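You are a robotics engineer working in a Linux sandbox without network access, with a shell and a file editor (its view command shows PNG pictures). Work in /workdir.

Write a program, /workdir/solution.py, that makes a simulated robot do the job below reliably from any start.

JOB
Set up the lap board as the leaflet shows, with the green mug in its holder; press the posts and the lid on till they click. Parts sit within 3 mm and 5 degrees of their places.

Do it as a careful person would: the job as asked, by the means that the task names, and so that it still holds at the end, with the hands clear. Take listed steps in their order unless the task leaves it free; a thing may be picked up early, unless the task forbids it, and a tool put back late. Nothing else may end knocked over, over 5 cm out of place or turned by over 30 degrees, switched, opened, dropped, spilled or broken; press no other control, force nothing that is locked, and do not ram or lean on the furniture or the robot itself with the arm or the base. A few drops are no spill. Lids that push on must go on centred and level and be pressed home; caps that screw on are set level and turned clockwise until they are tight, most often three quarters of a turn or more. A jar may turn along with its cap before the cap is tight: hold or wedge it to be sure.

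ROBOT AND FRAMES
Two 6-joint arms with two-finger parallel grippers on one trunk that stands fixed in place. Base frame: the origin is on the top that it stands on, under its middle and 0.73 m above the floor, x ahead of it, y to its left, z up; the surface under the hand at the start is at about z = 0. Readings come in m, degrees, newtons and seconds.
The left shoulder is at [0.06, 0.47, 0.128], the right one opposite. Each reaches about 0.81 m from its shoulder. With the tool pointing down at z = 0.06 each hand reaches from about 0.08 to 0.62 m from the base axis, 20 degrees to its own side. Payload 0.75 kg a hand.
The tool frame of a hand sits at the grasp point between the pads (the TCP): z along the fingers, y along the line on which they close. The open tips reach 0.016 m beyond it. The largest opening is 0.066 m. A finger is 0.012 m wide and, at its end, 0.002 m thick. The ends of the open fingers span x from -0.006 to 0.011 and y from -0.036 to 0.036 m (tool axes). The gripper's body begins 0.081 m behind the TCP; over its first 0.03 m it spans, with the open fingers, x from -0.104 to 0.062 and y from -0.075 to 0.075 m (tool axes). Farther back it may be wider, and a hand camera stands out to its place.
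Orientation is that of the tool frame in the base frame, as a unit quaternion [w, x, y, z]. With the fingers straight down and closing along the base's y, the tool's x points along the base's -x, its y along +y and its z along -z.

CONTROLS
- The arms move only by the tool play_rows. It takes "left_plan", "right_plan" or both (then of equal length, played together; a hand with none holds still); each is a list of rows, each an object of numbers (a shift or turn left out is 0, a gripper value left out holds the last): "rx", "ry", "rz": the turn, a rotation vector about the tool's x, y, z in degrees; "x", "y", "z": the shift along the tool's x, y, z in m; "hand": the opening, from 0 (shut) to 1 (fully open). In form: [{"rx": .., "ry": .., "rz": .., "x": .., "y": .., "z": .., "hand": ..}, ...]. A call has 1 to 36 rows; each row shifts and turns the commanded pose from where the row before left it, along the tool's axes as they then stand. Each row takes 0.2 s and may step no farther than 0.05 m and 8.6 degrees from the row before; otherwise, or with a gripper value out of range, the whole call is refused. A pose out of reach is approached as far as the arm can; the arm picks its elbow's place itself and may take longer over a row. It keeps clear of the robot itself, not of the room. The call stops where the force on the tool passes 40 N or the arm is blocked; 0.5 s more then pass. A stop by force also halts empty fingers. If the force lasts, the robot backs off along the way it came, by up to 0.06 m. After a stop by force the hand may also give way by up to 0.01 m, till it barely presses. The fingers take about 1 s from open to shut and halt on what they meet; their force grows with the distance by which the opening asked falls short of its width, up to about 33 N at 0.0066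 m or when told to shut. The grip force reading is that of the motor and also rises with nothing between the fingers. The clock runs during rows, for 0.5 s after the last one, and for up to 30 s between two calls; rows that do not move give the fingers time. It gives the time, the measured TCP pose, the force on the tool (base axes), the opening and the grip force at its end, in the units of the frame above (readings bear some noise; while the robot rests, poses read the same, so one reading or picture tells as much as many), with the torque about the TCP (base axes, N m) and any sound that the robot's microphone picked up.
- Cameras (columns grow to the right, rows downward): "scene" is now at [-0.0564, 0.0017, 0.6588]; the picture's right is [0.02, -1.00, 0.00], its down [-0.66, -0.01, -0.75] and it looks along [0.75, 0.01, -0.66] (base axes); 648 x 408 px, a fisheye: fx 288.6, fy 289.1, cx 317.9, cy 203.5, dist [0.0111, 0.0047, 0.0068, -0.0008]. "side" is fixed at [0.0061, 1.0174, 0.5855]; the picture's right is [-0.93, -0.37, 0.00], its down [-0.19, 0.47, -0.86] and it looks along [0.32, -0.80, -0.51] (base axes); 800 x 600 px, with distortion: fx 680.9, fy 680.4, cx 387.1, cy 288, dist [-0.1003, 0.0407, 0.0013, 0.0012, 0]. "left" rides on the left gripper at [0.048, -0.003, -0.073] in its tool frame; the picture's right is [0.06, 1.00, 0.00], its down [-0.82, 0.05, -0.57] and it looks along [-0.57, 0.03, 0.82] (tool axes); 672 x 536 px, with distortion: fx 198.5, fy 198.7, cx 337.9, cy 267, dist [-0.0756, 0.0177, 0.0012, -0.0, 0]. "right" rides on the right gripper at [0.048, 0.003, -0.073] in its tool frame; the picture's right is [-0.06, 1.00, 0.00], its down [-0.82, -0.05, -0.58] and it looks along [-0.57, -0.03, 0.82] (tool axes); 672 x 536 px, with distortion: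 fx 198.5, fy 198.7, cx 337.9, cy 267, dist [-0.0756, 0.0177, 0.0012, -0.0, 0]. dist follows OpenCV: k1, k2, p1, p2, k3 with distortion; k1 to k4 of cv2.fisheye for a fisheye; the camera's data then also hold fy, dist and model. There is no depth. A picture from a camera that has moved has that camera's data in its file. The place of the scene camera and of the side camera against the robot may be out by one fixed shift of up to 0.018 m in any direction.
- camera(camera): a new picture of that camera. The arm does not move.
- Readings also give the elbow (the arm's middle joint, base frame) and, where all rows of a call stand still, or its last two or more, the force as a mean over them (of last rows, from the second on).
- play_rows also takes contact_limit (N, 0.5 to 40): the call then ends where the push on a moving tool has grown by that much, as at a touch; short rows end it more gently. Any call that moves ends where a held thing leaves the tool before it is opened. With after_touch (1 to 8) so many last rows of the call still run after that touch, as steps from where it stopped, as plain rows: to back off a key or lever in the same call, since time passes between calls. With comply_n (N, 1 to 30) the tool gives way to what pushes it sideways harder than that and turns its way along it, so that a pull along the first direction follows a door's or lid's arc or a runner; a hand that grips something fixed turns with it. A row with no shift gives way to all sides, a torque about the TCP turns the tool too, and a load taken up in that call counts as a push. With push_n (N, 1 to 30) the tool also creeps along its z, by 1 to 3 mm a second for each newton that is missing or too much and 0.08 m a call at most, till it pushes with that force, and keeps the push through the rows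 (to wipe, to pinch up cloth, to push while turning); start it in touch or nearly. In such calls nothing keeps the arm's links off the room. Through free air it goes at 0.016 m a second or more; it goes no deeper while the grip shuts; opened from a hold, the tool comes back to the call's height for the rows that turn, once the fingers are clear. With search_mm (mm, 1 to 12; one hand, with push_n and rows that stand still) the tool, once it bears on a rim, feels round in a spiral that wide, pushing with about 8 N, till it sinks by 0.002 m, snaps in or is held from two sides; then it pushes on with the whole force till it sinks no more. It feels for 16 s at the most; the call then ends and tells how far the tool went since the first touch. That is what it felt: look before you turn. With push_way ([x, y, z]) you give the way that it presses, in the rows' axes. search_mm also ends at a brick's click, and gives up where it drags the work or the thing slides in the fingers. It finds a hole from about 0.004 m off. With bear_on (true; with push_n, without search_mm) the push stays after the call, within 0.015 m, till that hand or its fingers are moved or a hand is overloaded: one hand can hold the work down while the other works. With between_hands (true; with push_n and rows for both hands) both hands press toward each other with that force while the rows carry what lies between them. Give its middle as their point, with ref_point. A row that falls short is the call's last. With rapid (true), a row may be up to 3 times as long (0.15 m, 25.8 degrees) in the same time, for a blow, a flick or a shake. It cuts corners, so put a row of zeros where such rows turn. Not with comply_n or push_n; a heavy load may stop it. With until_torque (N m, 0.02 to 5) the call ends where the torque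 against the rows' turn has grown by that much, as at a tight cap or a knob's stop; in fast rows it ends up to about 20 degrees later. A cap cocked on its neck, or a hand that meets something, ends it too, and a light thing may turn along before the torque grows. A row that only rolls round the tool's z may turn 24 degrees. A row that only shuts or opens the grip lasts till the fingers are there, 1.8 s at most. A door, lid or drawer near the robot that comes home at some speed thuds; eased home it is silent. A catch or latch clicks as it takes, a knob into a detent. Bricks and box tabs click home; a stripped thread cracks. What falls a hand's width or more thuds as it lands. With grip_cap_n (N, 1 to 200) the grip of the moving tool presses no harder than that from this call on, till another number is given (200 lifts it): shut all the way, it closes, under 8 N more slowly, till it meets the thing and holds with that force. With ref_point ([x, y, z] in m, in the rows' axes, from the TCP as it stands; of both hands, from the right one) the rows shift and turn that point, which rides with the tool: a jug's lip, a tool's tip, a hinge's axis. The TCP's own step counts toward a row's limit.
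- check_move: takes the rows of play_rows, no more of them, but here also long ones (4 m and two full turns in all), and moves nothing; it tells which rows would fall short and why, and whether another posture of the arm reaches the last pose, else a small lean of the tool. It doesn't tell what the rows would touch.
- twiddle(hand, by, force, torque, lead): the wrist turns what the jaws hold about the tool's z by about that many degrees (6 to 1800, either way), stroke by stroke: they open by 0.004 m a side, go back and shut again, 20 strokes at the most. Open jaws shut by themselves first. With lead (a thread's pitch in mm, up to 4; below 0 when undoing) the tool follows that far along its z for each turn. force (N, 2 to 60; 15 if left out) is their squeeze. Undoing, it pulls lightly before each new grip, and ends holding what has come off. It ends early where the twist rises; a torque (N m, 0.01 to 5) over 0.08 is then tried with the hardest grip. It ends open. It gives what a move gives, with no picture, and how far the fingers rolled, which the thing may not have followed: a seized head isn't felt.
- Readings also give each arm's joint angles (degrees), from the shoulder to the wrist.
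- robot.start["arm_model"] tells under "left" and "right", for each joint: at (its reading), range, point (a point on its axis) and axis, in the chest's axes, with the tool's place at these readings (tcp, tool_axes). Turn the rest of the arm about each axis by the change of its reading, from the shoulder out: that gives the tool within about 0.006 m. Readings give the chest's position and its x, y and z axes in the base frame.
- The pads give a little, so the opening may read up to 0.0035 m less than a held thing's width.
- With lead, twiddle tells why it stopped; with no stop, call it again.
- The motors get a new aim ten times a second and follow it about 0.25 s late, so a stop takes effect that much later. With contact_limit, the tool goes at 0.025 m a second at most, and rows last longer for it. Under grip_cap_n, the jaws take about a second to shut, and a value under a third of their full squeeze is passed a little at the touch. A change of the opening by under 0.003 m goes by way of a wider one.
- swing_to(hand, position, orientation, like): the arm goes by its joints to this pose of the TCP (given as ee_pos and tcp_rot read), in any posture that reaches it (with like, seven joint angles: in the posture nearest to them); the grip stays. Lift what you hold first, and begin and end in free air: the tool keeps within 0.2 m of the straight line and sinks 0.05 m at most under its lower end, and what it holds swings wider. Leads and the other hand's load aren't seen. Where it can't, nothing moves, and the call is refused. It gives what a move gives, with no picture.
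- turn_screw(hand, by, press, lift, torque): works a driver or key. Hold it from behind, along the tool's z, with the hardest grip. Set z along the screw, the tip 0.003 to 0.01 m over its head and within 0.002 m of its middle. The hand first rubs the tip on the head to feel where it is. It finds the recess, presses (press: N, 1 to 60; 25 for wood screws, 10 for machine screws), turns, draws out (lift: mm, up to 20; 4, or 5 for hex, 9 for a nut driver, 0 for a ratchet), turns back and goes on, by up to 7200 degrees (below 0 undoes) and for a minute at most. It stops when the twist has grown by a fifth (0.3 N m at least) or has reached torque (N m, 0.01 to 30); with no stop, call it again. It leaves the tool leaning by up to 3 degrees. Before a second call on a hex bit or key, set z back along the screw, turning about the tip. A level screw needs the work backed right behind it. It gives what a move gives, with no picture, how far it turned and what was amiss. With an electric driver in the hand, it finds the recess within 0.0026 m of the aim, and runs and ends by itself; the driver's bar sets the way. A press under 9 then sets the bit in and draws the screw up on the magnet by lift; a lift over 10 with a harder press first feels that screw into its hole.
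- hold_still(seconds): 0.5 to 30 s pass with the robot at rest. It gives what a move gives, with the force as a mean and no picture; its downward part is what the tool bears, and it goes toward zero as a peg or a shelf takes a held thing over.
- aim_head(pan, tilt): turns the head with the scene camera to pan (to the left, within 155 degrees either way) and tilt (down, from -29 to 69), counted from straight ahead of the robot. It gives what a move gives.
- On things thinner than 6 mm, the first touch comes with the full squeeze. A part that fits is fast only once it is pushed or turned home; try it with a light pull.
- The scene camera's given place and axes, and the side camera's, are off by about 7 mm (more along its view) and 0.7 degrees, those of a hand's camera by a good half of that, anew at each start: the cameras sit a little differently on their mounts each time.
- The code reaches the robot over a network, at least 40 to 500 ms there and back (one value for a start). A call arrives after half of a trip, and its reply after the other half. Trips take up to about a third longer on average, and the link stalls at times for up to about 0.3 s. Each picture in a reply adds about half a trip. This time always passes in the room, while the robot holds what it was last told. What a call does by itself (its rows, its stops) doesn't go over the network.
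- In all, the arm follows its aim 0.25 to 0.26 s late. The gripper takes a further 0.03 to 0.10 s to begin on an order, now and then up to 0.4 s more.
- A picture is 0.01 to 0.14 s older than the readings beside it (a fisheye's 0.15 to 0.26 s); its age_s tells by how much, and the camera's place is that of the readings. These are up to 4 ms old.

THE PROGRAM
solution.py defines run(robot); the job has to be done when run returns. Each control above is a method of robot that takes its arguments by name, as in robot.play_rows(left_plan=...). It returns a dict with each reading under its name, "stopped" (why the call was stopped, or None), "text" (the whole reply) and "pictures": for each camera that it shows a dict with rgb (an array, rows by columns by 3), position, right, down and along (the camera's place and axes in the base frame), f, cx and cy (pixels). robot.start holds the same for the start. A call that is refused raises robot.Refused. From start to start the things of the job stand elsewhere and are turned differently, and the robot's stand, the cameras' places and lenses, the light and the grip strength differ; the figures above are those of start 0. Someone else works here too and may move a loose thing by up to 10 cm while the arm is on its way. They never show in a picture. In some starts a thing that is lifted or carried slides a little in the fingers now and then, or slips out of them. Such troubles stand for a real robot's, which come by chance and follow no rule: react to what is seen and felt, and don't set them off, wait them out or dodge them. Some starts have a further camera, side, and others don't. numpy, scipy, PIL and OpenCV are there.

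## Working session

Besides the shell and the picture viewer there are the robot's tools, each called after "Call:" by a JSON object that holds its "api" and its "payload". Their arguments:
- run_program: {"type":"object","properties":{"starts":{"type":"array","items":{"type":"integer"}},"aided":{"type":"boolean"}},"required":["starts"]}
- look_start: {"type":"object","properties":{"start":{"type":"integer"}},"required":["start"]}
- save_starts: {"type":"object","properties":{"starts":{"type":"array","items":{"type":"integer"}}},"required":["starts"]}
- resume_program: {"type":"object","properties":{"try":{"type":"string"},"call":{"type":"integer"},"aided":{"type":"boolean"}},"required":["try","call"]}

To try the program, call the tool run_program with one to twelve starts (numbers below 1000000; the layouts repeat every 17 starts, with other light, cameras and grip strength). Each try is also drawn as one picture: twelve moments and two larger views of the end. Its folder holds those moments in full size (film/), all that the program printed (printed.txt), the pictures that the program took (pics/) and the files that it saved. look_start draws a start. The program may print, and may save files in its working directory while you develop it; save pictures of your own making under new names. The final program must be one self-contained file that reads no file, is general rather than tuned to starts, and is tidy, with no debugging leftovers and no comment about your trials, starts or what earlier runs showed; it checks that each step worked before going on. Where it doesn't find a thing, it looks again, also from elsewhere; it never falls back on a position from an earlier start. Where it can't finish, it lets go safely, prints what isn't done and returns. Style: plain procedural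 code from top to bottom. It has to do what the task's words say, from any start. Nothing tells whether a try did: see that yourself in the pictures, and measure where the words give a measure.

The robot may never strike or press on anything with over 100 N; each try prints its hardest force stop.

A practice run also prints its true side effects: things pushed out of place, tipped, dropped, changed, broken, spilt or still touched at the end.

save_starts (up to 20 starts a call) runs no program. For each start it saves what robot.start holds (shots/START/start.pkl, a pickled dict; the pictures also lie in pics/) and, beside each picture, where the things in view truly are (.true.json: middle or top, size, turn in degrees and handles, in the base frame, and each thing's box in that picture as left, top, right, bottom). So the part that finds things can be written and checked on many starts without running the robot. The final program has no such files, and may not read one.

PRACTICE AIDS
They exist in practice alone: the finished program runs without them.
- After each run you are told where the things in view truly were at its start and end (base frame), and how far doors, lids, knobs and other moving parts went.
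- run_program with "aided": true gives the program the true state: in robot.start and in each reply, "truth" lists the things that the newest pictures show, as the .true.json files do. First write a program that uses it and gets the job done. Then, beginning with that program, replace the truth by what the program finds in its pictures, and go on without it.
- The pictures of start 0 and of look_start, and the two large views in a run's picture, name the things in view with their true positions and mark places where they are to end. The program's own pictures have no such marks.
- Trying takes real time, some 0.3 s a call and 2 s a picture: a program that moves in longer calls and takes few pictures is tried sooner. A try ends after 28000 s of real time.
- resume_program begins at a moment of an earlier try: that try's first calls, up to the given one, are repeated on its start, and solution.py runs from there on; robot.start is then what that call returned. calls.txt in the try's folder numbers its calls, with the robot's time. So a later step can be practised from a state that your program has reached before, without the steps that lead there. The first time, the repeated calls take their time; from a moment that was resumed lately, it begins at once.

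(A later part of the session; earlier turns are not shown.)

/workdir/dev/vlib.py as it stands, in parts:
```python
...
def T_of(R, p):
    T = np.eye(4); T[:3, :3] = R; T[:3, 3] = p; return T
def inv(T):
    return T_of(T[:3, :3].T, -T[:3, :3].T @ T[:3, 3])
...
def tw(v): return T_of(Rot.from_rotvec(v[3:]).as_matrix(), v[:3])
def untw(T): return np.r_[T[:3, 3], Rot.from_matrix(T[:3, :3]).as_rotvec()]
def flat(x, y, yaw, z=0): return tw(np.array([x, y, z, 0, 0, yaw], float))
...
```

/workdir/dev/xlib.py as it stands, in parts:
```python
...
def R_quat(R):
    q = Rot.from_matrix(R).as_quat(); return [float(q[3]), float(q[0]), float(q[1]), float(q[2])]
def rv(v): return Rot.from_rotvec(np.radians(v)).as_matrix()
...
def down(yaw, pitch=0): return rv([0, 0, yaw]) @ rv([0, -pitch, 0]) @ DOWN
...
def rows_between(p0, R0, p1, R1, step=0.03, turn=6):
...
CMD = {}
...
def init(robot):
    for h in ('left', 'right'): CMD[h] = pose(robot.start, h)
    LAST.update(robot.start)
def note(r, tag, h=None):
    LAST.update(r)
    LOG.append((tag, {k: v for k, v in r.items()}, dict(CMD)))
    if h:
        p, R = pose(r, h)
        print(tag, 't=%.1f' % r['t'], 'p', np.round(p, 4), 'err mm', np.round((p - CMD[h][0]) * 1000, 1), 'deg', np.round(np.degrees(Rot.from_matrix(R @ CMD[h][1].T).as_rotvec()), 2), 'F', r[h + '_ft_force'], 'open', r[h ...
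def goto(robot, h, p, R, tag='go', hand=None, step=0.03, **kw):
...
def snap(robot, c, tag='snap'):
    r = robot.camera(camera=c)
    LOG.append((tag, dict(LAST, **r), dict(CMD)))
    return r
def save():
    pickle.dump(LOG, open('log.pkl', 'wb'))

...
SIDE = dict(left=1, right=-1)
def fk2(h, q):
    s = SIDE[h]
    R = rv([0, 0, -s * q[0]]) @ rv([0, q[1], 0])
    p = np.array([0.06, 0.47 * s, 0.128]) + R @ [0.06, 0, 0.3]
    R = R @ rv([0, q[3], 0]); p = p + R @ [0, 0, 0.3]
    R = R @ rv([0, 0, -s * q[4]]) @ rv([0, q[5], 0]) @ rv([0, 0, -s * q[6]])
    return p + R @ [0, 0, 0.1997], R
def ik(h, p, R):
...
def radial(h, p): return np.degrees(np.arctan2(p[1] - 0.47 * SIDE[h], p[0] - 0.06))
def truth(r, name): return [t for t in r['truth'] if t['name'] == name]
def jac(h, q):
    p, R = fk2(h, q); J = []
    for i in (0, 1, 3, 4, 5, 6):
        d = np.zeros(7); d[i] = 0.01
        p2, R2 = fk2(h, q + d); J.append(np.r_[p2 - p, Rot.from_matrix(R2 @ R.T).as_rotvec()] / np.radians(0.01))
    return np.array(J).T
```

```bash
cd /workdir; cat > tmp/t4.py <<'EOF'
import sys; sys.path.insert(0,'dev')
from xlib import *
from vlib import *
from scipy.optimize import least_squares
np.set_printoptions(suppress=True,linewidth=200,precision=2)
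P=pickle.load(open('tmp/poses.pkl','rb'))
B=flat(0.196,-0.028,np.radians(86))
M=dict(left=tw(np.array([0.0477,-0.0030,-0.0732,-0.4903,-0.4615,1.4598])),right=tw(np.array([0.0477,0.0028,-0.0727,-0.4691,-0.4978,1.5747])))
for h in ('left','right'):
    D=[(r,c,T) for hh,r,c,T in P if hh==h]
    D=D[:13] if h=='left' else D
    print(h)
    for r,c,T in D:
        tool_read=c@inv(M[h]); true=B@inv(T)@inv(M[h])
        q=np.array(r[h+'_joint angles']); p,R=fk2(h,q)
        print(q[[0,1,3,4,5,6]], (true[:3,3]-tool_read[:3,3])*1000, np.degrees(Rot.from_matrix(true[:3,:3]@tool_read[:3,:3].T).as_rotvec()), 'tool',np.degrees(Rot.from_matrix(tool_read[:3,:3].T@true[:3,:3]).as_rotvec()), (p-tool_read[:3,3])*1000)
EOF
python tmp/t4.py
```

```text
left
[74.7 34.6 49.5 -0.4 96.6  0.5] [-3.05  3.7   5.02] [-1.09  7.05  3.38] tool [ 7.11  0.91 -3.3 ] [ 0.58 -0.46 -0.58]
[71.5 18.  94.7 -0.7 67.9  0.5] [-3.78  0.03  3.78] [-1.33  6.58  6.56] tool [ 6.72  0.95 -6.49] [ 0.43 -1.46  0.52]
[ 71.5  17.6  95.5  -0.7  67.4 -79.2] [-6.26  3.5   4.02] [-1.29  6.2   6.59] tool [ 1.98 -6.09 -6.51] [ 0.29 -1.18  0.21]
[  71.4   17.6   95.6   -0.7   67.5 -159. ] [-3.12  6.37  3.6 ] [-1.54  6.04  6.54] tool [-5.72 -2.74 -6.44] [ 0.64 -1.21 -0.58]
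[71.3 15.2 91.9 -0.5 74.5 -0.1] [-4.75  0.27  4.43] [-1.36  6.71  5.93] tool [ 6.96  0.91 -5.73] [ 0.68 -0.74 -0.38]
[71.3 16.6 94.9 -0.5 68.1 80. ] [-0.06  1.7   3.25] [-1.67  6.59  6.41] tool [ 0.58  6.74 -6.44] [ 0.66 -1.27  0.1 ]
[ 71.3  16.8  95.6  -0.6  67.3 160. ] [-0.77  5.92  3.23] [-1.74  6.21  6.45] tool [-6.17  1.78 -6.48] [ 0.71 -0.79 -0.37]
[74.4 35.2 65.7 -0.7 79.6  0.8] [-2.9   1.79  4.45] [-1.07  6.88  5.36] tool [ 6.96  0.95 -5.28] [ 1.05 -1.07  0.06]
[76.1 52.6 33.5 -0.8 94.1  0.5] [-2.22  4.19  4.99] [-0.97  7.03  3.83] tool [ 7.08  0.89 -3.76] [ 0.32 -0.94  1.1 ]
[76.9 33.9 72.6 -0.9 50.1  0.7] [4.1  3.09 4.64] [-1.02  7.66  5.75] tool [ 4.76  0.87 -8.33] [ 0.74 -0.73  0.21]
[ 77.   20.8 102.6  -3.6  12.9   3.3] [15.74  4.35  3.52] [-1.12  7.52  7.06] tool [  0.59   0.76 -10.33] [ 0.77 -1.22  0.13]
[73.8 17.2 99.5 -0.5 63.5  0.6] [-3.67  0.18  3.65] [-1.01  6.49  6.98] tool [ 6.56  0.95 -6.92] [ 0.83 -1.35  0.07]
[73.8 17.3 99.4 -0.5 63.7  0.6] [-3.62  0.14  3.74] [-1.02  6.5   6.99] tool [ 6.57  0.95 -6.93] [ 0.32 -1.14 -0.19]
right
[72.9 20.9 72.8 -1.1 87.2  0.6] [-1.94  2.17 -1.8 ] [-0.11 -0.94 -5.28] tool [ 0.86 -0.07  5.29] [ 0.7  -0.73 -0.07]
[ 68.6   9.  108.2  -1.1  64.2   0.5] [-2.33  1.69 -1.54] [-0.2  -0.87 -4.92] tool [ 0.78 -0.05  4.94] [0.68 0.15 0.72]
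[ 68.5   8.9 108.5  -1.2  63.8  80. ] [ 0.38  3.65 -1.66] [ 0.28 -1.1  -4.86] tool [-0.42 -0.91  4.89] [0.76 0.02 0.06]
[ 68.4   8.8 108.7  -1.1  63.5 160. ] [ 3.2   1.1  -1.23] [ 0.25 -1.67 -4.78] tool [-1.56  0.24  4.82] [1.05 0.04 0.23]
[ 68.4   6.3 104.6  -1.1  71.1   0.6] [-2.07  1.75 -1.8 ] [-0.28 -0.93 -5.01] tool [0.84 0.01 5.04] [ 0.67 -0.92 -1.56]
[ 68.4   7.9 108.4  -1.2  63.7 -79.3] [-0.99 -1.72 -1.49] [-0.37 -1.29 -4.91] tool [0.28 1.31 4.91] [ 0.85 -0.08  0.02]
[  68.4    8.2  108.6   -1.1   63.6 -159.3] [ 2.77 -1.02 -1.29] [ 0.   -1.67 -4.87] tool [-1.25  1.03  4.89] [ 0.58 -0.33 -0.22]
[72.4 24.5 84.7 -1.2 71.6 -0.3] [-1.89  1.79 -2.35] [-0.14 -0.92 -4.99] tool [ 0.86 -0.03  5.01] [ 1.42 -0.15  0.04]
[75.5 47.  45.7 -1.1 88.4  0.3] [-1.82  2.13 -2.64] [-0.08 -1.   -5.3 ] tool [ 0.9  -0.08  5.31] [ 1.39 -0.79 -0.29]
[75.5 24.1 89.9 -1.2 43.1  0.3] [-3.12  2.5  -1.76] [ 0.45  1.24 -4.31] tool [ 0.5  -0.06  4.48] [ 0.64  0.13 -0.18]
[ 75.5  12.7 115.8  -5.4   8.5   4.4] [-4.86  3.09 -0.92] [ 0.85  2.84 -2.97] tool [-0.12 -0.06  4.19] [1.2  0.57 0.38]
```

```bash
cd /workdir; cat > tmp/t5.py <<'EOF'
import sys; sys.path.insert(0,'dev')
from xlib import *
from vlib import *
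from scipy.optimize import least_squares
np.set_printoptions(suppress=True,linewidth=200,precision=2)
P=pickle.load(open('tmp/poses.pkl','rb'))
B=flat(0.196,-0.028,np.radians(86))
M=dict(left=tw(np.array([0.0477,-0.0030,-0.0732,-0.4903,-0.4615,1.4598])),right=tw(np.array([0.0477,0.0028,-0.0727,-0.4691,-0.4978,1.5747])))
def fk3(h,q):
    s = SIDE[h]
    R = rv([0, 0, -s * q[0]]) @ rv([0, q[1], 0])@rv([0,0,q[2]])
    p = np.array([0.06, 0.47 * s, 0.128]) + R @ [0.06, 0, 0.3]
    R = R @ rv([0, q[3], 0]); p = p + R @ [0, 0, 0.3]
    R = R @ rv([0, 0, -s * q[4]]) @ rv([0, q[5], 0]) @ rv([0, 0, -s * q[6]])
    return T_of(R,p + R @ [0, 0, 0.1997])
U=np.array([1e-3]*3+[np.pi/180]*3)
for h in ('left','right'):
    D=[(r,c,T) for hh,r,c,T in P if hh==h]
    D=D[:13] if h=='left' else D
    Q=[]
    for r,c,T in D:
        t=c@inv(M[h]); Q.append(ik(h,t[:3,3],t[:3,:3]))
    for name,sj,sb,sm in (('joints',[5,5,1e-3,5,5,5,5],[.5,.5,.1,.01,.01,.3],[4,4,4,.4,.4,.4]),('joints7',[5,5,5,5,5,5,5],[.5,.5,.1,.01,.01,.3],[4,4,4,.4,.4,.4]),('base',[5,5,1e-3,5,5,5,5],[5,5,5,2,2,2],[4,4,4,.4,.4,.4])):
        S=np.r_[sj,sb,sm]
        def res(x):
            return np.array([untw(inv(fk3(h,q+x[:7]))@B@tw(x[7:13]*U)@inv(T)@inv(tw(x[13:19]*U)@M[h]))/U for q,(r,c,T) in zip(Q,D)])
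        o=least_squares(lambda x:np.r_[(res(x)/[.3,.3,.3,.1,.1,.1]).ravel(),x/S],np.zeros(19))
        print(h,name,o.x[:7],o.x[7:13],o.x[13:],'rms',res(o.x).std(0))
        if name=='joints':print(res(o.x))
EOF
python tmp/t5.py
```

```text
left joints [-2.59 -0.44 -0.   -0.39  6.91  1.45  2.36] [-2.64 -0.62  0.03 -0.01 -0.01  0.91] [-2.3  -2.22  2.47  0.17  0.19 -0.02] rms [0.32 0.34 0.2  0.08 0.05 0.13]
[[ 0.09  0.68 -0.12  0.07 -0.03 -0.16]
 [-0.17  0.04  0.02  0.08  0.03  0.07]
 [-0.26 -0.02 -0.03 -0.08 -0.07  0.07]
 [-0.05  0.03  0.03 -0.1   0.02  0.12]
 [-0.19  0.28 -0.43  0.03  0.04  0.03]
 [-0.15  0.01  0.2  -0.03  0.08  0.08]
 [-0.21 -0.13  0.09 -0.08  0.08  0.15]
 [-0.03  0.19  0.32 -0.05 -0.01 -0.1 ]
 [ 0.96  0.07  0.27  0.01 -0.07 -0.34]
 [ 0.4   0.01 -0.21 -0.1  -0.04 -0.04]
 [ 0.01 -0.93 -0.15  0.04 -0.09 -0.  ]
 [-0.17 -0.12  0.05  0.11  0.03  0.07]
 [-0.22 -0.11 -0.04  0.12  0.03  0.06]]
left joints7 [-2.8  -0.44 -0.26 -0.39  6.84  1.44  2.45] [-2.69 -0.63  0.02 -0.   -0.01  0.95] [-2.31 -2.26  2.49  0.13  0.19 -0.02] rms [0.33 0.25 0.21 0.09 0.05 0.09]
left base [-2.33  0.17  0.   -0.86  6.51  1.56  2.38] [-3.66 -0.6  -2.37 -0.29 -0.45  0.55] [-2.44 -2.24  1.75  0.14  0.22 -0.02] rms [0.13 0.13 0.14 0.06 0.03 0.07]
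right joints [ 0.43  0.17 -0.   -0.03 -1.23 -0.42  5.29] [ 0.13 -0.22 -0.02  0.   -0.    0.53] [ 0.42  2.83  0.79 -0.31  0.3   0.03] rms [0.16 0.24 0.23 0.04 0.04 0.04]
[[-0.07  0.26 -0.19 -0.03 -0.01 -0.06]
 [ 0.13 -0.06 -0.19  0.02  0.01  0.07]
 [ 0.34 -0.23 -0.05  0.03 -0.07  0.03]
 [ 0.03 -0.04 -0.32 -0.1   0.02 -0.04]
 [ 0.07 -0.06  0.07  0.02  0.07  0.03]
 [ 0.07  0.17 -0.15  0.07  0.02  0.04]
 [-0.05  0.25 -0.21 -0.03  0.05  0.02]
 [-0.03 -0.1   0.37  0.03  0.01 -0.02]
 [-0.27  0.28  0.36 -0.   -0.02 -0.07]
 [ 0.01  0.11  0.19 -0.04 -0.02 -0.02]
 [-0.23 -0.56  0.12  0.01 -0.04  0.02]]
right joints7 [ 0.56  0.17 -0.14 -0.03 -1.21 -0.43  5.25] [ 0.14 -0.23 -0.02  0.   -0.    0.55] [ 0.42  2.82  0.76 -0.33  0.3   0.03] rms [0.16 0.19 0.23 0.05 0.04 0.03]
right base [ 0.31 -0.14 -0.    0.18 -1.03 -0.65  5.28] [ 0.49 -0.44  0.61  0.12 -0.36  0.36] [ 0.51  2.79  1.68 -0.31  0.29  0.03] rms [0.12 0.14 0.17 0.03 0.04 0.03]
```

```bash
cd /workdir; cat dev/e3.py; cat tmp/fr3.py; python - <<'EOF'
import pickle
L=pickle.load(open('runs/005_start0/log.pkl','rb'))
print(len(L)); print(L[5][1]['text'])
s=pickle.load(open('shots/0/start.pkl','rb'))
print(s['arm_model']['left']); print(s.keys())
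EOF
```

```text
def jgo(robot, h, qs, tag):
    rows = []
    for q in qs:
        p, R = fk2(h, q); rows += rows_between(*CMD[h], p, R); CMD[h] = (p, R)
    r = robot.play_rows(**{h + '_plan': rows}); note(r, tag + ' ' + h)

def run(robot):
    init(robot); s = robot.start
    rng = np.random.default_rng(int(s['left_ee_pos'][0] * 1e4))
    for h in ('right', 'left'):
        goto(robot, h, CMD[h][0] * [1, 1, 0] + [0, 0, 0.28], down(0, 15))
        goto(robot, h, [0.4, 0.47 * SIDE[h], 0.3], down(0, 15))
    for h in ('right', 'left'):
        if s['left_ee_pos'][1] < 0.25:
            goto(robot, h, [0.55, 0.47 * SIDE[h], 0.45], down(0, 85))
            for o in (1, 0.6, 0.3, 0.0):
                goto(robot, h, *CMD[h], hand=o, tag='open'); note(robot.hold_still(seconds=0.5), 'hold', h); snap(robot, h, 'fingers')
            goto(robot, h, [0.4, 0.47 * SIDE[h], 0.3], down(0, 15), hand=1)
        goto(robot, h, [0.3, 0.1 * SIDE[h], 0.28], down(radial(h, [0.3, 0.1 * SIDE[h]]), 10))
        for t, pitch in (([0.25, 0.1 * SIDE[h], 0.13], 0), ([0.3, -0.08 * SIDE[h], 0.13], 40)):
            goto(robot, h, t, down(radial(h, t), pitch))
            q0 = ik(h, *CMD[h]); d = np.zeros(7)
            for i in range(40):
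                d = np.clip(d + rng.normal(size=7) * rng.choice([0.3, 0.8, 2]) * [1, 1, 0, 1, 1, 1, 1], -3, 3)
                jgo(robot, h, [q0 + d], 'step')
                if i % 8 == 0: note(robot.hold_still(seconds=1), 'hold ' + h)
            for i in range(8):
                d = rng.normal(size=7) * [1, 1, 0, 1, 1, 1, 1]
                a = np.array([1, 1, 0, 1.5, 1, 1, 1])
                jgo(robot, h, [q0 + d + a * k for k in (1.2, -1, 0.8, -0.6, 0.4, -0.2, 0)], 'dither')
        goto(robot, h, [0.3, 0.1 * SIDE[h], 0.28], down(radial(h, [0.3, 0.1 * SIDE[h]]), 10))
        goto(robot, h, [0.4, 0.47 * SIDE[h], 0.3], down(0, 15))
    save()
import sys; sys.path.insert(0,'dev')
from xlib import *
for st in (4,12):
  L=pickle.load(open(f'runs/005_start{st}/log.pkl','rb'))
  for h in ('left','right'):
    E=[];T=[]
    for tag,r,c in L:
        if tag=='step '+h:
            q=np.array(r[h+'_joint angles']);qc=ik(h,*c[h])
            T.append(jac(h,q).T@np.r_[r[h+'_ft_force'],r[h+'_torque']]);E.append(np.radians(qc-q)[[0,1,3,4,5,6]])
    E=np.array(E);T=np.array(T)
    for s in (slice(0,40),slice(40,80)):
        print(st,h,[round(np.polyfit(E[s,j],T[s,j],1)[0],1).item() for j in range(6)],[round(np.corrcoef(E[s,j],T[s,j])[0,1],2).item() for j in range(6)],np.round(np.abs(T[s]).max(0),2))
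226
t: 13.1
left_ee_pos: [0.3979, 0.4701, 0.3012]
left_tcp_rot: [0.13, -0.002, 0.992, -0.002]
left_ft_force: [-1.3, 0.1, -0.9]
left_torque: [0.0, 0.03, 0.01]
left_opening: 0.066
left_grip_force: 0.1
left_joint angles: [-0.2, -12.6, 0.0, 91.0, 0.3, 86.8, 0.0]
left_elbow: [0.0526, 0.4683, 0.4336]
right_ee_pos: [0.2539, -0.1015, 0.1351]
right_tcp_rot: [0.007, -0.517, 0.856, 0.002]
right_ft_force: [-0.7, 0.8, 0.6]
right_torque: [-0.03, -0.01, -0.04]
right_opening: 0.0662
right_grip_force: 0.0
right_joint angles: [62.3, 12.4, 0.0, 91.7, -0.2, 75.1, 0.2]
right_elbow: [0.115, -0.3599, 0.4082]
right joints allow a turn about the tool's z of: [170.0, -170.0]
chest position: [-0.0, 0.0002, 0.128]
chest axes: [[1.0, 0.0, 0.0], [0.0, 1.0, 0.0], [0.0, 0.0, 1.0]]
head pan, tilt: [1.0, 41.4]
{'at': [19.07, -1.76, 0.0, 80.17, -0.05, 102.72, 18.9], 'range': [[-175.0, 175.0], [-104.0, 70.0], [0.0, 0.0], [2.0, 178.0], [-175.0, 175.0], [-105.0, 126.0], [-175.0, 175.0]], 'point': [[0.06, 0.47, -0.048], [0.06, 0.47, 0.0], [0.06, 0.47, 0.0], [0.1075, 0.4536, 0.3017], [0.2927, 0.3895, 0.3419], [0.3853, 0.3575, 0.362], [0.3834, 0.3583, 0.2573]], 'axis': [[0.0, 0.0, -1.0], [0.3268, 0.9451, 0.0], [0.0, 0.0, 0.0], [0.3268, 0.9451, 0.0], [-0.9258, 0.3201, -0.2009], [0.3266, 0.9452, 0.0008], [0.0185, -0.0072, 0.9998]], 'slides': [False, False, False, False, False, False, False], 'tcp': [0.3817, 0.359, 0.1623], 'tool_axes': [[-0.9998, 0.002, 0.0177], [0.0021, 1.0, 0.0072], [-0.0177, 0.0072, -0.9998]]}
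dict_keys(['stopped', 'text', 't', 'left_ee_pos', 'left_tcp_rot', 'left_ft_force', 'left_torque', 'left_opening', 'left_grip_force', 'left_joint angles', 'left_elbow', 'right_ee_pos', 'right_tcp_rot', 'right_ft_force', 'right_torque', 'right_opening', 'right_grip_force', 'right_joint angles', 'right_elbow', 'chest position', 'chest axes', 'head pan, tilt', 'pictures', 'arm_model'])
```

```bash
cd /workdir; cat > dev/e4.py <<'EOF'

def view(robot, h, target, dist, yaw, pitch, tag, roll=0):
    R = down(yaw, pitch) @ rv([0, 0, roll])
    p = np.array(target) - R[:, 2] * dist
    if ik(h, p, R) is None:
        print('no ik', tag); return
    goto(robot, h, p, R, tag)
    snap(robot, h, tag)

def jgo(robot, h, qs, tag, **kw):
    rows = []
    for q in qs:
        p, R = fk2(h, q); rows += rows_between(*CMD[h], p, R); CMD[h] = (p, R)
    r = robot.play_rows(**{h + '_plan': rows}, **kw); note(r, tag + ' ' + h, h); return r

def run(robot):
    init(robot); s = robot.start
    h = 'right'
    c = lambda n: np.array(truth(s, n)[0]['centre'])
    if s['left_ee_pos'][0] == 0.3817:
        t = c('trial mug'); a = radial(h, t)
        view(robot, h, t + [0, 0, 0.06], 0.1, a, 10, 'mug')
        view(robot, h, t + [0.02, 0.02, 0.06], 0.04, a, 0, 'mug')
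        view(robot, h, t + [-0.01, 0.06, 0.06], 0.04, a, 20, 'mug')
        view(robot, h, t + [-0.02, 0.02, 0.06], 0.08, a+20, 45, 'mug')
        t = c('thick-handled spoon'); a = radial(h, t)
        view(robot, h, t+[0,0.03,0], 0.16, a, 0, 'spoon')
        view(robot, h, t+[0.03,0,0], 0.05, 90, 0, 'spoon')
        view(robot, h, t+[0.03,0,0], 0.05, 0, 0, 'spoon')
        view(robot, h, t+[0.0,0,0], 0.08, 60, 25, 'spoon')
        t = c('mug lid'); a = radial(h, t)
        view(robot, h, t, 0.06, a, 0, 'lid')
        view(robot, h, t + [0.04, 0.07, 0], 0.04, a, 0, 'lid')
        goto(robot, h, [0.22, -0.3, 0.26], down(a, 0))
        t = c('long straw'); a = radial(h, t)
        view(robot, h, t + [0, 0, 0.095], 0.05, a, 0, 'straw')
        view(robot, h, t + [0, 0, 0.08], 0.05, a, 35, 'straw')
        view(robot, h, t + [0, 0, 0.05], 0.05, a, 40, 'straw')
        view(robot, h, t + [0, 0, 0.14], 0.05, a, 20, 'straw')
        t = c('grip pad'); a = radial(h, t)
        view(robot, h, t + [0.05, 0, 0.2], 0.05, a, 20, 'pad')
        view(robot, h, t, 0.1, a, 0, 'pad')
        view(robot, h, t, 0.04, a, 0, 'pad')
        view(robot, h, t - [0.02, 0.04, 0], 0.035, a, 0, 'pad', 90)
        view(robot, h, t + [0.05, 0, 0.2], 0.05, a, 20, 'pad')
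        h = 'left'
        for yaw in (-20, -65, -110, -200+45):
            goto(robot, h, [0.3, 0.62, 0.2], down(yaw)); snap(robot, 'side', 'gripper')
        save(); return
    b = c('lap board')
    for t, pitch in ((b + [-0.01, -0.02, 0], 0), (b + [0.0, 0.05, 0], 30)):
        R = down(radial(h, t), pitch)
        p = t + [0, 0, 0.08]
        r = robot.swing_to(hand=h, position=p.tolist(), orientation=R_quat(R)); CMD[h] = (p, R); note(r, 'swing', h); print(r['text'][:200])
        goto(robot, h, p, R, hand=0)
        q0 = ik(h, t * [1, 1, 0] + [0, 0, 0.034], R)
        jgo(robot, h, [ik(h, t * [1, 1, 0] + [0, 0, 0.05], R)], 'near')
        K = np.array([43, 265, 227, 10.4, 37, 10.4]); J = jac(h, q0)
        for F in ((0, 0, 0), (0, 0, -5), (0, 0, -10), (0, 0, -15), (0, 0, -20), (0, 0, -25), (3, 0, -20), (6, 0, -20), (0, 0, -20), (-3, 0, -20), (-6, 0, -20), (0, 3, -20), (0, 6, -20), (0, 0, -20), (0, -3, -20), (0, -6, -20), (0, 0, -15), (0, 0, -10), (0, 0, -5), (0, 0, 0)):
            d = np.degrees(J[:3].T @ F / K)
            r = jgo(robot, h, [q0 + np.insert(d, 2, 0)] * 4, 'press')
            if r['stopped']: print(r['text'][:300]); break
        goto(robot, h, p, R)
        for i in range(10): jgo(robot, h, [ik(h, p, R)] * 3, 'still')
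        for j in (0, 1, 3, 4, 5):
            for k in list(range(1, 7)) + list(range(5, -7, -1)) + [0]:
                jgo(robot, h, [ik(h, p, R) + np.eye(7)[j] * k * 0.25] * 3, 'ramp%d' % j)
    save()
EOF
cat dev/xlib.py dev/e4.py > solution.py
```

```text
(no output)
```

Call:
{"api": "run_program", "payload": {"starts": [0,17,34], "aided": true}}

```text
start 0: the program ran to its end; ended at 61 s after 47 calls; force stops 0; side effects: none; picture: runs/006_start0/film.png
truly, at the start (base frame, m): lap board middle [0.297, 0.054, 0.014], turned -179.0 degrees; holder ring middle [0.47, 0.519, 0.008], turned 31.0 degrees; grip pad middle [0.502, -0.334, 0.006], turned -47.0 degrees; trial mug middle [0.403, -0.169, 0.063], turned 132.0 degrees; long straw middle [0.344, -0.337, 0.1], turned -92.0 degrees; scoop bowl middle [0.277, 0.293, 0.023], turned -2.0 degrees; pill cup middle [0.498, 0.39, 0.019], turned -41.0 degrees; thick-handled spoon middle [0.227, -0.207, 0.013], turned 178.0 degrees; holder post middle [0.193, 0.39, 0.04], turned 113.0 degrees; holder post middle [0.202, 0.21, 0.04], turned 85.0 degrees; holder post middle [0.389, 0.313, 0.04], turned 128.0 degrees; mug lid middle [0.158, -0.304, 0.016], turned -70.0 degrees; leaflet middle [0.604, 0.074, 0.133], turned -90.0 degrees; straw block middle [0.344, -0.337, 0.023], turned -92.0 degrees
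truly, at the end (base frame, m): lap board middle [0.297, 0.054, 0.014], turned -179.0 degrees; holder ring middle [0.47, 0.519, 0.008], turned 31.0 degrees; grip pad middle [0.502, -0.334, 0.006], turned -47.0 degrees; trial mug middle [0.403, -0.169, 0.063], turned 132.0 degrees; long straw middle [0.344, -0.337, 0.1], turned -92.0 degrees; scoop bowl middle [0.277, 0.293, 0.023], turned -2.0 degrees; pill cup middle [0.498, 0.39, 0.019], turned -41.0 degrees; thick-handled spoon middle [0.227, -0.207, 0.013], turned 178.0 degrees; holder post middle [0.193, 0.39, 0.04], turned 113.0 degrees; holder post middle [0.202, 0.21, 0.04], turned 85.0 degrees; holder post middle [0.389, 0.313, 0.04], turned 128.0 degrees; mug lid middle [0.158, -0.304, 0.016], turned -70.0 degrees; straw block middle [0.344, -0.337, 0.023], turned -92.0 degrees; label feeder middle [0.266, 0.94, 0.038], turned -90.0 degrees; leaflet middle [0.604, 0.074, 0.133], turned -90.0 degrees
 mm [0.5 1.5 4.4] deg [ 0.89 -0.57 -0.32] F [1.0, 1.1, 1.3] open 0.0662 0.1 stop None []
spoon t=17.1 p [ 0.2565 -0.2071  0.0653] err mm [-0.5 -0.1  2.3] deg [ 0.34 -0.23  0.57] F [-0.2, -0.9, 1.0] open 0.0662 0.0 stop None []
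spoon t=20.4 p [ 0.2092 -0.2346  0.0877] err mm [-0.9  1.7  2.2] deg [ 0.38 -0.25  0.01] F [0.6, 2.1, -0.4] open 0.0662 0.1 stop None []
lid t=22.5 p [ 0.158  -0.3057  0.0741] err mm [ 0.  -1.7 -1.9] deg [ 0.17 -0.3  -0.01] F [0.3, -1.8, -1.9] open 0.0662 0.1 stop None []
lid t=24.2 p [ 0.1964 -0.2383  0.0582] err mm [-1.6 -4.3  2.2] deg [ 0.17 -0.3  -0.01] F [-1.6, -0.6, -0.8] open 0.0662 0.1 stop None []
go t=26.9 p [ 0.2193 -0.3033  0.256 ] err mm [-0.7 -3.3 -4. ] deg [-0.06  0.1  -0.11] F [-0.1, 0.9, -1.9] open 0.0662 0.0 stop None []
straw t=28.8 p [ 0.3415 -0.3368  0.2426] err mm [-2.5  0.2 -2.4] deg [0.51 0.35 1.03] F [-2.1, 0.5, -0.2] open 0.0662 0.1 stop None []
straw t=31.3 p [ 0.3174 -0.35    0.2211] err mm [-0.6 -0.8  0.1] deg [0.87 0.14 0.13] F [1.4, 1.0, 1.7] open 0.0662 0.1 stop None []
straw t=32.8 p [ 0.3148 -0.3517  0.1884] err mm [-0.1 -1.1  0.1] deg [ 0.69  0.28 -0.12] F [1.5, 0.4, 1.0] open 0.0662 0.0 stop None []
straw t=34.6 p [ 0.3259 -0.3477  0.285 ] err mm [-2.6 -3.4 -2. ] deg [ 0.88 -0.1   0.03] F [-1.2, -1.3, -1.1] open 0.0662 0.0 stop None []
pad t=37.1 p [ 0.5298 -0.3391  0.2513] err mm [-5.9 -0.1 -1.7] deg [0.74 0.65 0.68] F [-2.9, -0.9, -2.5] open 0.0662 0.0 stop None []
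pad t=39.4 p [ 0.504  -0.3337  0.1086] err mm [2.  0.3 2.6] deg [ 0.97 -0.32  0.26] F [0.4, 0.0, 0.5] open 0.0662 0.1 stop None []
pad t=41.1 p [ 0.5033 -0.3334  0.0489] err mm [1.3 0.6 2.9] deg [ 0.97 -0.32  0.03] F [0.1, 0.5, 1.3] open 0.0662 0.0 stop None []
pad t=45.1 p [ 0.48   -0.3689  0.0345] err mm [-2.   5.1 -6.5] deg [0.91 1.04 1.13] F [4.4, 1.3, -0.2] open 0.0662 0.1 stop None []
pad t=49.4 p [ 0.5343 -0.3376  0.2448] err mm [-1.4  1.4 -8.2] deg [ 0.64  1.36 -0.02] F [-0.8, 0.7, -1.4] open 0.0662 0.1 stop None []
go t=52.5 p [0.3014 0.6192 0.2037] err mm [ 1.4 -0.8  3.7] deg [-0.35 -0.64  0.08] F [-0.5, -0.3, 0.7] open 0.066 0.0 stop None []
go t=55.2 p [0.3004 0.6189 0.2006] err mm [ 0.4 -1.1  0.6] deg [-0.76 -0.33  0.42] F [-0.1, -0.3, 0.3] open 0.066 0.1 stop None []
go t=57.9 p [0.3013 0.6195 0.2   ] err mm [ 1.3 -0.5  0. ] deg [-0.5  -0.49  0.3 ] F [1.9, 1.5, 1.5] open 0.066 0.1 stop None []
go t=60.4 p [0.301  0.6188 0.1997] err mm [ 1.  -1.2 -0.3] deg [-0.62 -0.37 12.09] F [-0.5, 1.0, 0.4] open 0.066 0.0 stop None []

start 17: the program ran to its end; ended at 376 s after 258 calls; force stops 0; side effects: none; picture: runs/006_start17/film.png
truly, at the start (base frame, m): lap board middle [0.297, 0.054, 0.014], turned -179.0 degrees; holder ring middle [0.47, 0.519, 0.008], turned 31.0 degrees; grip pad middle [0.502, -0.334, 0.006], turned -47.0 degrees; trial mug middle [0.403, -0.169, 0.063], turned 132.0 degrees; long straw middle [0.344, -0.337, 0.1], turned -92.0 degrees; scoop bowl middle [0.277, 0.293, 0.023], turned -2.0 degrees; pill cup middle [0.498, 0.39, 0.019], turned -41.0 degrees; thick-handled spoon middle [0.227, -0.207, 0.013], turned 178.0 degrees; holder post middle [0.193, 0.39, 0.04], turned 113.0 degrees; holder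 post middle [0.202, 0.21, 0.04], turned 85.0 degrees; holder post middle [0.389, 0.313, 0.04], turned 128.0 degrees; mug lid middle [0.158, -0.304, 0.016], turned -70.0 degrees; leaflet middle [0.604, 0.074, 0.133], turned -90.0 degrees; straw block middle [0.344, -0.337, 0.023], turned -92.0 degrees
truly, at the end (base frame, m): lap board middle [0.297, 0.054, 0.014], turned -179.0 degrees; holder ring middle [0.47, 0.519, 0.008], turned 31.0 degrees; grip pad middle [0.502, -0.334, 0.006], turned -47.0 degrees; trial mug middle [0.403, -0.169, 0.063], turned 132.0 degrees; long straw middle [0.344, -0.337, 0.1], turned -92.0 degrees; scoop bowl middle [0.277, 0.293, 0.023], turned -2.0 degrees; pill cup middle [0.498, 0.39, 0.019], turned -41.0 degrees; thick-handled spoon middle [0.227, -0.207, 0.013], turned 178.0 degrees; holder post middle [0.193, 0.39, 0.04], turned 113.0 degrees; holder post middle [0.202, 0.21, 0.04], turned 85.0 degrees; holder post middle [0.389, 0.313, 0.04], turned 128.0 degrees; mug lid middle [0.158, -0.304, 0.016], turned -70.0 degrees; leaflet middle [0.604, 0.074, 0.133], turned -90.0 degrees; straw block middle [0.344, -0.337, 0.023], turned -92.0 degrees
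14.9] deg [-1.59  0.3   0.09] F [-0.4, -0.5, 0.3] open 0.0 24.0 stop None []
ramp5 right t=352.8 p [0.2947 0.0995 0.0778] err mm [ -1.4  -2.4 -14.9] deg [-1.4   0.77 -0.11] F [0.4, -1.0, 0.6] open 0.0 23.9 stop None []
ramp5 right t=354.3 p [0.2946 0.0976 0.0767] err mm [ -1.2  -3.6 -15.6] deg [-1.78  0.68  0.03] F [-2.1, -3.3, -0.2] open 0.0 24.1 stop None []
ramp5 right t=355.7 p [0.2946 0.0977 0.0767] err mm [ -1.   -2.8 -15.2] deg [-1.54  0.58  0.03] F [-0.6, -0.4, -0.8] open 0.0 23.7 stop None []
ramp5 right t=357.1 p [0.2947 0.0979 0.0768] err mm [ -0.6  -1.9 -14.6] deg [-1.31  0.49  0.03] F [1.4, 2.2, 0.4] open 0.0 24.3 stop None []
ramp5 right t=358.6 p [0.2947 0.0978 0.0766] err mm [ -0.9  -2.7 -15.3] deg [-1.54  0.58  0.03] F [0.8, 2.4, 0.3] open 0.0 23.7 stop None []
ramp5 right t=360.0 p [0.2946 0.0976 0.0764] err mm [ -1.2  -3.6 -15.9] deg [-1.84  0.77  0.05] F [-0.6, -0.7, -0.3] open 0.0 24.2 stop None []
ramp5 right t=361.4 p [0.2949 0.0982 0.0769] err mm [ -1.2  -3.7 -15.8] deg [-1.84  0.72  0.1 ] F [-0.5, -0.2, -0.5] open 0.0 24.3 stop None []
ramp5 right t=362.8 p [0.2949 0.0987 0.077 ] err mm [ -1.5  -3.9 -16.1] deg [-1.83  0.71 -0.  ] F [-0.4, 0.0, 0.5] open 0.0 24.2 stop None []
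ramp5 right t=364.2 p [0.2956 0.0997 0.0774] err mm [ -1.1  -3.6 -16.2] deg [-1.75  0.74  0.02] F [0.7, -0.3, -0.4] open 0.0 24.0 stop None []
ramp5 right t=365.7 p [0.2958 0.1002 0.0777] err mm [ -1.2  -3.8 -16.3] deg [-1.98  0.84  0.02] F [-0.5, -0.8, 0.0] open 0.0 24.1 stop None []
ramp5 right t=367.1 p [0.2958 0.1007 0.0782] err mm [ -1.5  -4.  -16.2] deg [-1.98  0.78  0.07] F [0.1, -0.6, -0.9] open 0.0 24.7 stop None []
ramp5 right t=368.6 p [0.2959 0.101  0.0787] err mm [ -1.7  -4.4 -16.2] deg [-2.06  0.85  0.08] F [-1.2, -3.3, 0.0] open 0.0 23.9 stop None []
ramp5 right t=370.0 p [0.2967 0.1035 0.08  ] err mm [ -1.2  -2.6 -15.3] deg [-1.61  0.83 -0.01] F [0.1, 1.8, 0.4] open 0.0 23.9 stop None []
ramp5 right t=371.4 p [0.2967 0.1035 0.08  ] err mm [ -1.4  -3.3 -15.8] deg [-1.84  0.93 -0.01] F [-0.1, -1.3, 0.3] open 0.0 24.3 stop None []
ramp5 right t=372.8 p [0.2975 0.1046 0.0811] err mm [ -0.9  -2.9 -15.1] deg [-1.66  0.6  -0.01] F [0.4, 1.7, 1.0] open 0.0 23.6 stop None []
ramp5 right t=374.2 p [0.2981 0.1055 0.0811] err mm [ -0.6  -2.7 -15.6] deg [-1.63  0.56 -0.05] F [1.0, 1.7, 0.3] open 0.0 24.0 stop None []
ramp5 right t=375.7 p [0.2961 0.1022 0.0789] err mm [ -0.9  -1.8 -15.1] deg [-1.33  0.71  0.02] F [0.4, -0.5, -0.1] open 0.0 24.0 stop None []

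start 34: the program ran to its end; ended at 341 s after 258 calls; force stops 0; side effects: none; picture: runs/006_start34/film.png
truly, at the start (base frame, m): lap board middle [0.297, 0.054, 0.014], turned -179.0 degrees; holder ring middle [0.47, 0.519, 0.008], turned 31.0 degrees; grip pad middle [0.502, -0.334, 0.006], turned -47.0 degrees; trial mug middle [0.403, -0.169, 0.063], turned 132.0 degrees; long straw middle [0.344, -0.337, 0.1], turned -92.0 degrees; scoop bowl middle [0.277, 0.293, 0.023], turned -2.0 degrees; pill cup middle [0.498, 0.39, 0.019], turned -41.0 degrees; thick-handled spoon middle [0.227, -0.207, 0.013], turned 178.0 degrees; holder post middle [0.193, 0.39, 0.04], turned 113.0 degrees; holder post middle [0.202, 0.21, 0.04], turned 85.0 degrees; holder post middle [0.389, 0.313, 0.04], turned 128.0 degrees; mug lid middle [0.158, -0.304, 0.016], turned -70.0 degrees; leaflet middle [0.604, 0.074, 0.133], turned -90.0 degrees; straw block middle [0.344, -0.337, 0.023], turned -92.0 degrees
truly, at the end (base frame, m): lap board middle [0.297, 0.054, 0.014], turned -179.0 degrees; holder ring middle [0.47, 0.519, 0.008], turned 31.0 degrees; grip pad middle [0.502, -0.334, 0.006], turned -47.0 degrees; trial mug middle [0.403, -0.169, 0.063], turned 132.0 degrees; long straw middle [0.344, -0.337, 0.1], turned -92.0 degrees; scoop bowl middle [0.277, 0.293, 0.023], turned -2.0 degrees; pill cup middle [0.498, 0.39, 0.019], turned -41.0 degrees; thick-handled spoon middle [0.227, -0.207, 0.013], turned 178.0 degrees; holder post middle [0.193, 0.39, 0.04], turned 113.0 degrees; holder post middle [0.202, 0.21, 0.04], turned 85.0 degrees; holder post middle [0.389, 0.313, 0.04], turned 128.0 degrees; mug lid middle [0.158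, -0.304, 0.016], turned -70.0 degrees; leaflet middle [0.604, 0.074, 0.133], turned -90.0 degrees; straw block middle [0.344, -0.337, 0.023], turned -92.0 degrees
-15.6] deg [-1.8   0.46 -0.06] F [-0.8, -3.0, -0.3] open 0.0 19.1 stop None []
ramp5 right t=320.3 p [0.2959 0.0991 0.0776] err mm [ -0.2  -2.8 -15.1] deg [-1.57  0.36 -0.06] F [-0.1, -0.6, 0.3] open 0.0 18.5 stop None []
ramp5 right t=321.6 p [0.2945 0.0988 0.0771] err mm [ -1.3  -2.4 -15.2] deg [-1.33  0.71 -0.11] F [0.7, 0.5, -0.4] open 0.0 18.7 stop None []
ramp5 right t=322.8 p [0.2941 0.0967 0.0762] err mm [ -1.5  -3.8 -15.7] deg [-1.75  0.74 -0.12] F [0.0, -2.3, -1.1] open 0.0 18.7 stop None []
ramp5 right t=324.1 p [0.2941 0.0968 0.0763] err mm [ -1.2  -3.  -15.1] deg [-1.52  0.65 -0.12] F [-0.5, -1.4, 0.1] open 0.0 19.1 stop None []
ramp5 right t=325.4 p [0.294  0.0965 0.0762] err mm [ -1.6  -4.  -15.7] deg [-1.93  0.76 -0.03] F [-0.4, -4.5, -0.5] open 0.0 19.3 stop None []
ramp5 right t=326.7 p [0.2942 0.0969 0.0765] err mm [ -1.6  -4.3 -15.8] deg [-1.98  0.84 -0.12] F [-0.7, -3.2, -0.6] open 0.0 19.4 stop None []
ramp5 right t=327.9 p [0.2948 0.0998 0.0778] err mm [ -1.3  -2.1 -14.9] deg [-1.4   0.77 -0.11] F [-0.3, 0.4, 0.3] open 0.0 18.3 stop None []
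ramp5 right t=329.2 p [0.2947 0.0993 0.0776] err mm [ -1.7  -3.3 -15.5] deg [-1.7   0.96 -0.09] F [-1.2, -1.5, -1.2] open 0.0 18.7 stop None []
ramp5 right t=330.5 p [0.2963 0.1    0.0782] err mm [ -0.4  -3.3 -15.4] deg [-1.7   0.47  0.02] F [1.2, 0.7, 0.9] open 0.0 18.9 stop None []
ramp5 right t=331.8 p [0.2965 0.1006 0.0788] err mm [ -0.5  -3.4 -15.2] deg [-1.72  0.44  0.01] F [-0.2, 1.2, 0.4] open 0.0 19.6 stop None []
ramp5 right t=333.1 p [0.2964 0.1007 0.0788] err mm [ -0.9  -4.  -15.6] deg [-1.95  0.54  0.01] F [-1.0, -1.9, -0.2] open 0.0 19.1 stop None []
ramp5 right t=334.3 p [0.2966 0.1017 0.079 ] err mm [ -1.   -3.7 -15.9] deg [-1.93  0.5  -0.03] F [-0.4, -1.7, -0.4] open 0.0 18.9 stop None []
ramp5 right t=335.6 p [0.297  0.1021 0.0795] err mm [ -0.9  -4.  -15.8] deg [-2.    0.57 -0.02] F [-0.6, -2.3, 0.1] open 0.0 18.5 stop None []
ramp5 right t=336.9 p [0.2972 0.1026 0.0798] err mm [ -0.9  -4.2 -16. ] deg [-2.02  0.54 -0.03] F [0.1, -0.4, 0.5] open 0.0 18.6 stop None []
ramp5 right t=338.2 p [0.2974 0.105  0.0811] err mm [ -1.   -2.5 -15.1] deg [-1.54  0.68 -0.08] F [0.8, 0.9, -0.1] open 0.0 18.8 stop None []
ramp5 right t=339.4 p [0.2974 0.1049 0.081 ] err mm [ -1.3  -3.3 -15.7] deg [-1.77  0.77 -0.08] F [-0.9, -1.3, 0.5] open 0.0 19.1 stop None []
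ramp5 right t=340.7 p [0.296 0.102 0.079] err mm [ -1.  -2. -15.] deg [-1.36  0.55 -0.02] F [0.7, 2.0, 1.1] open 0.0 18.6 stop None []
```

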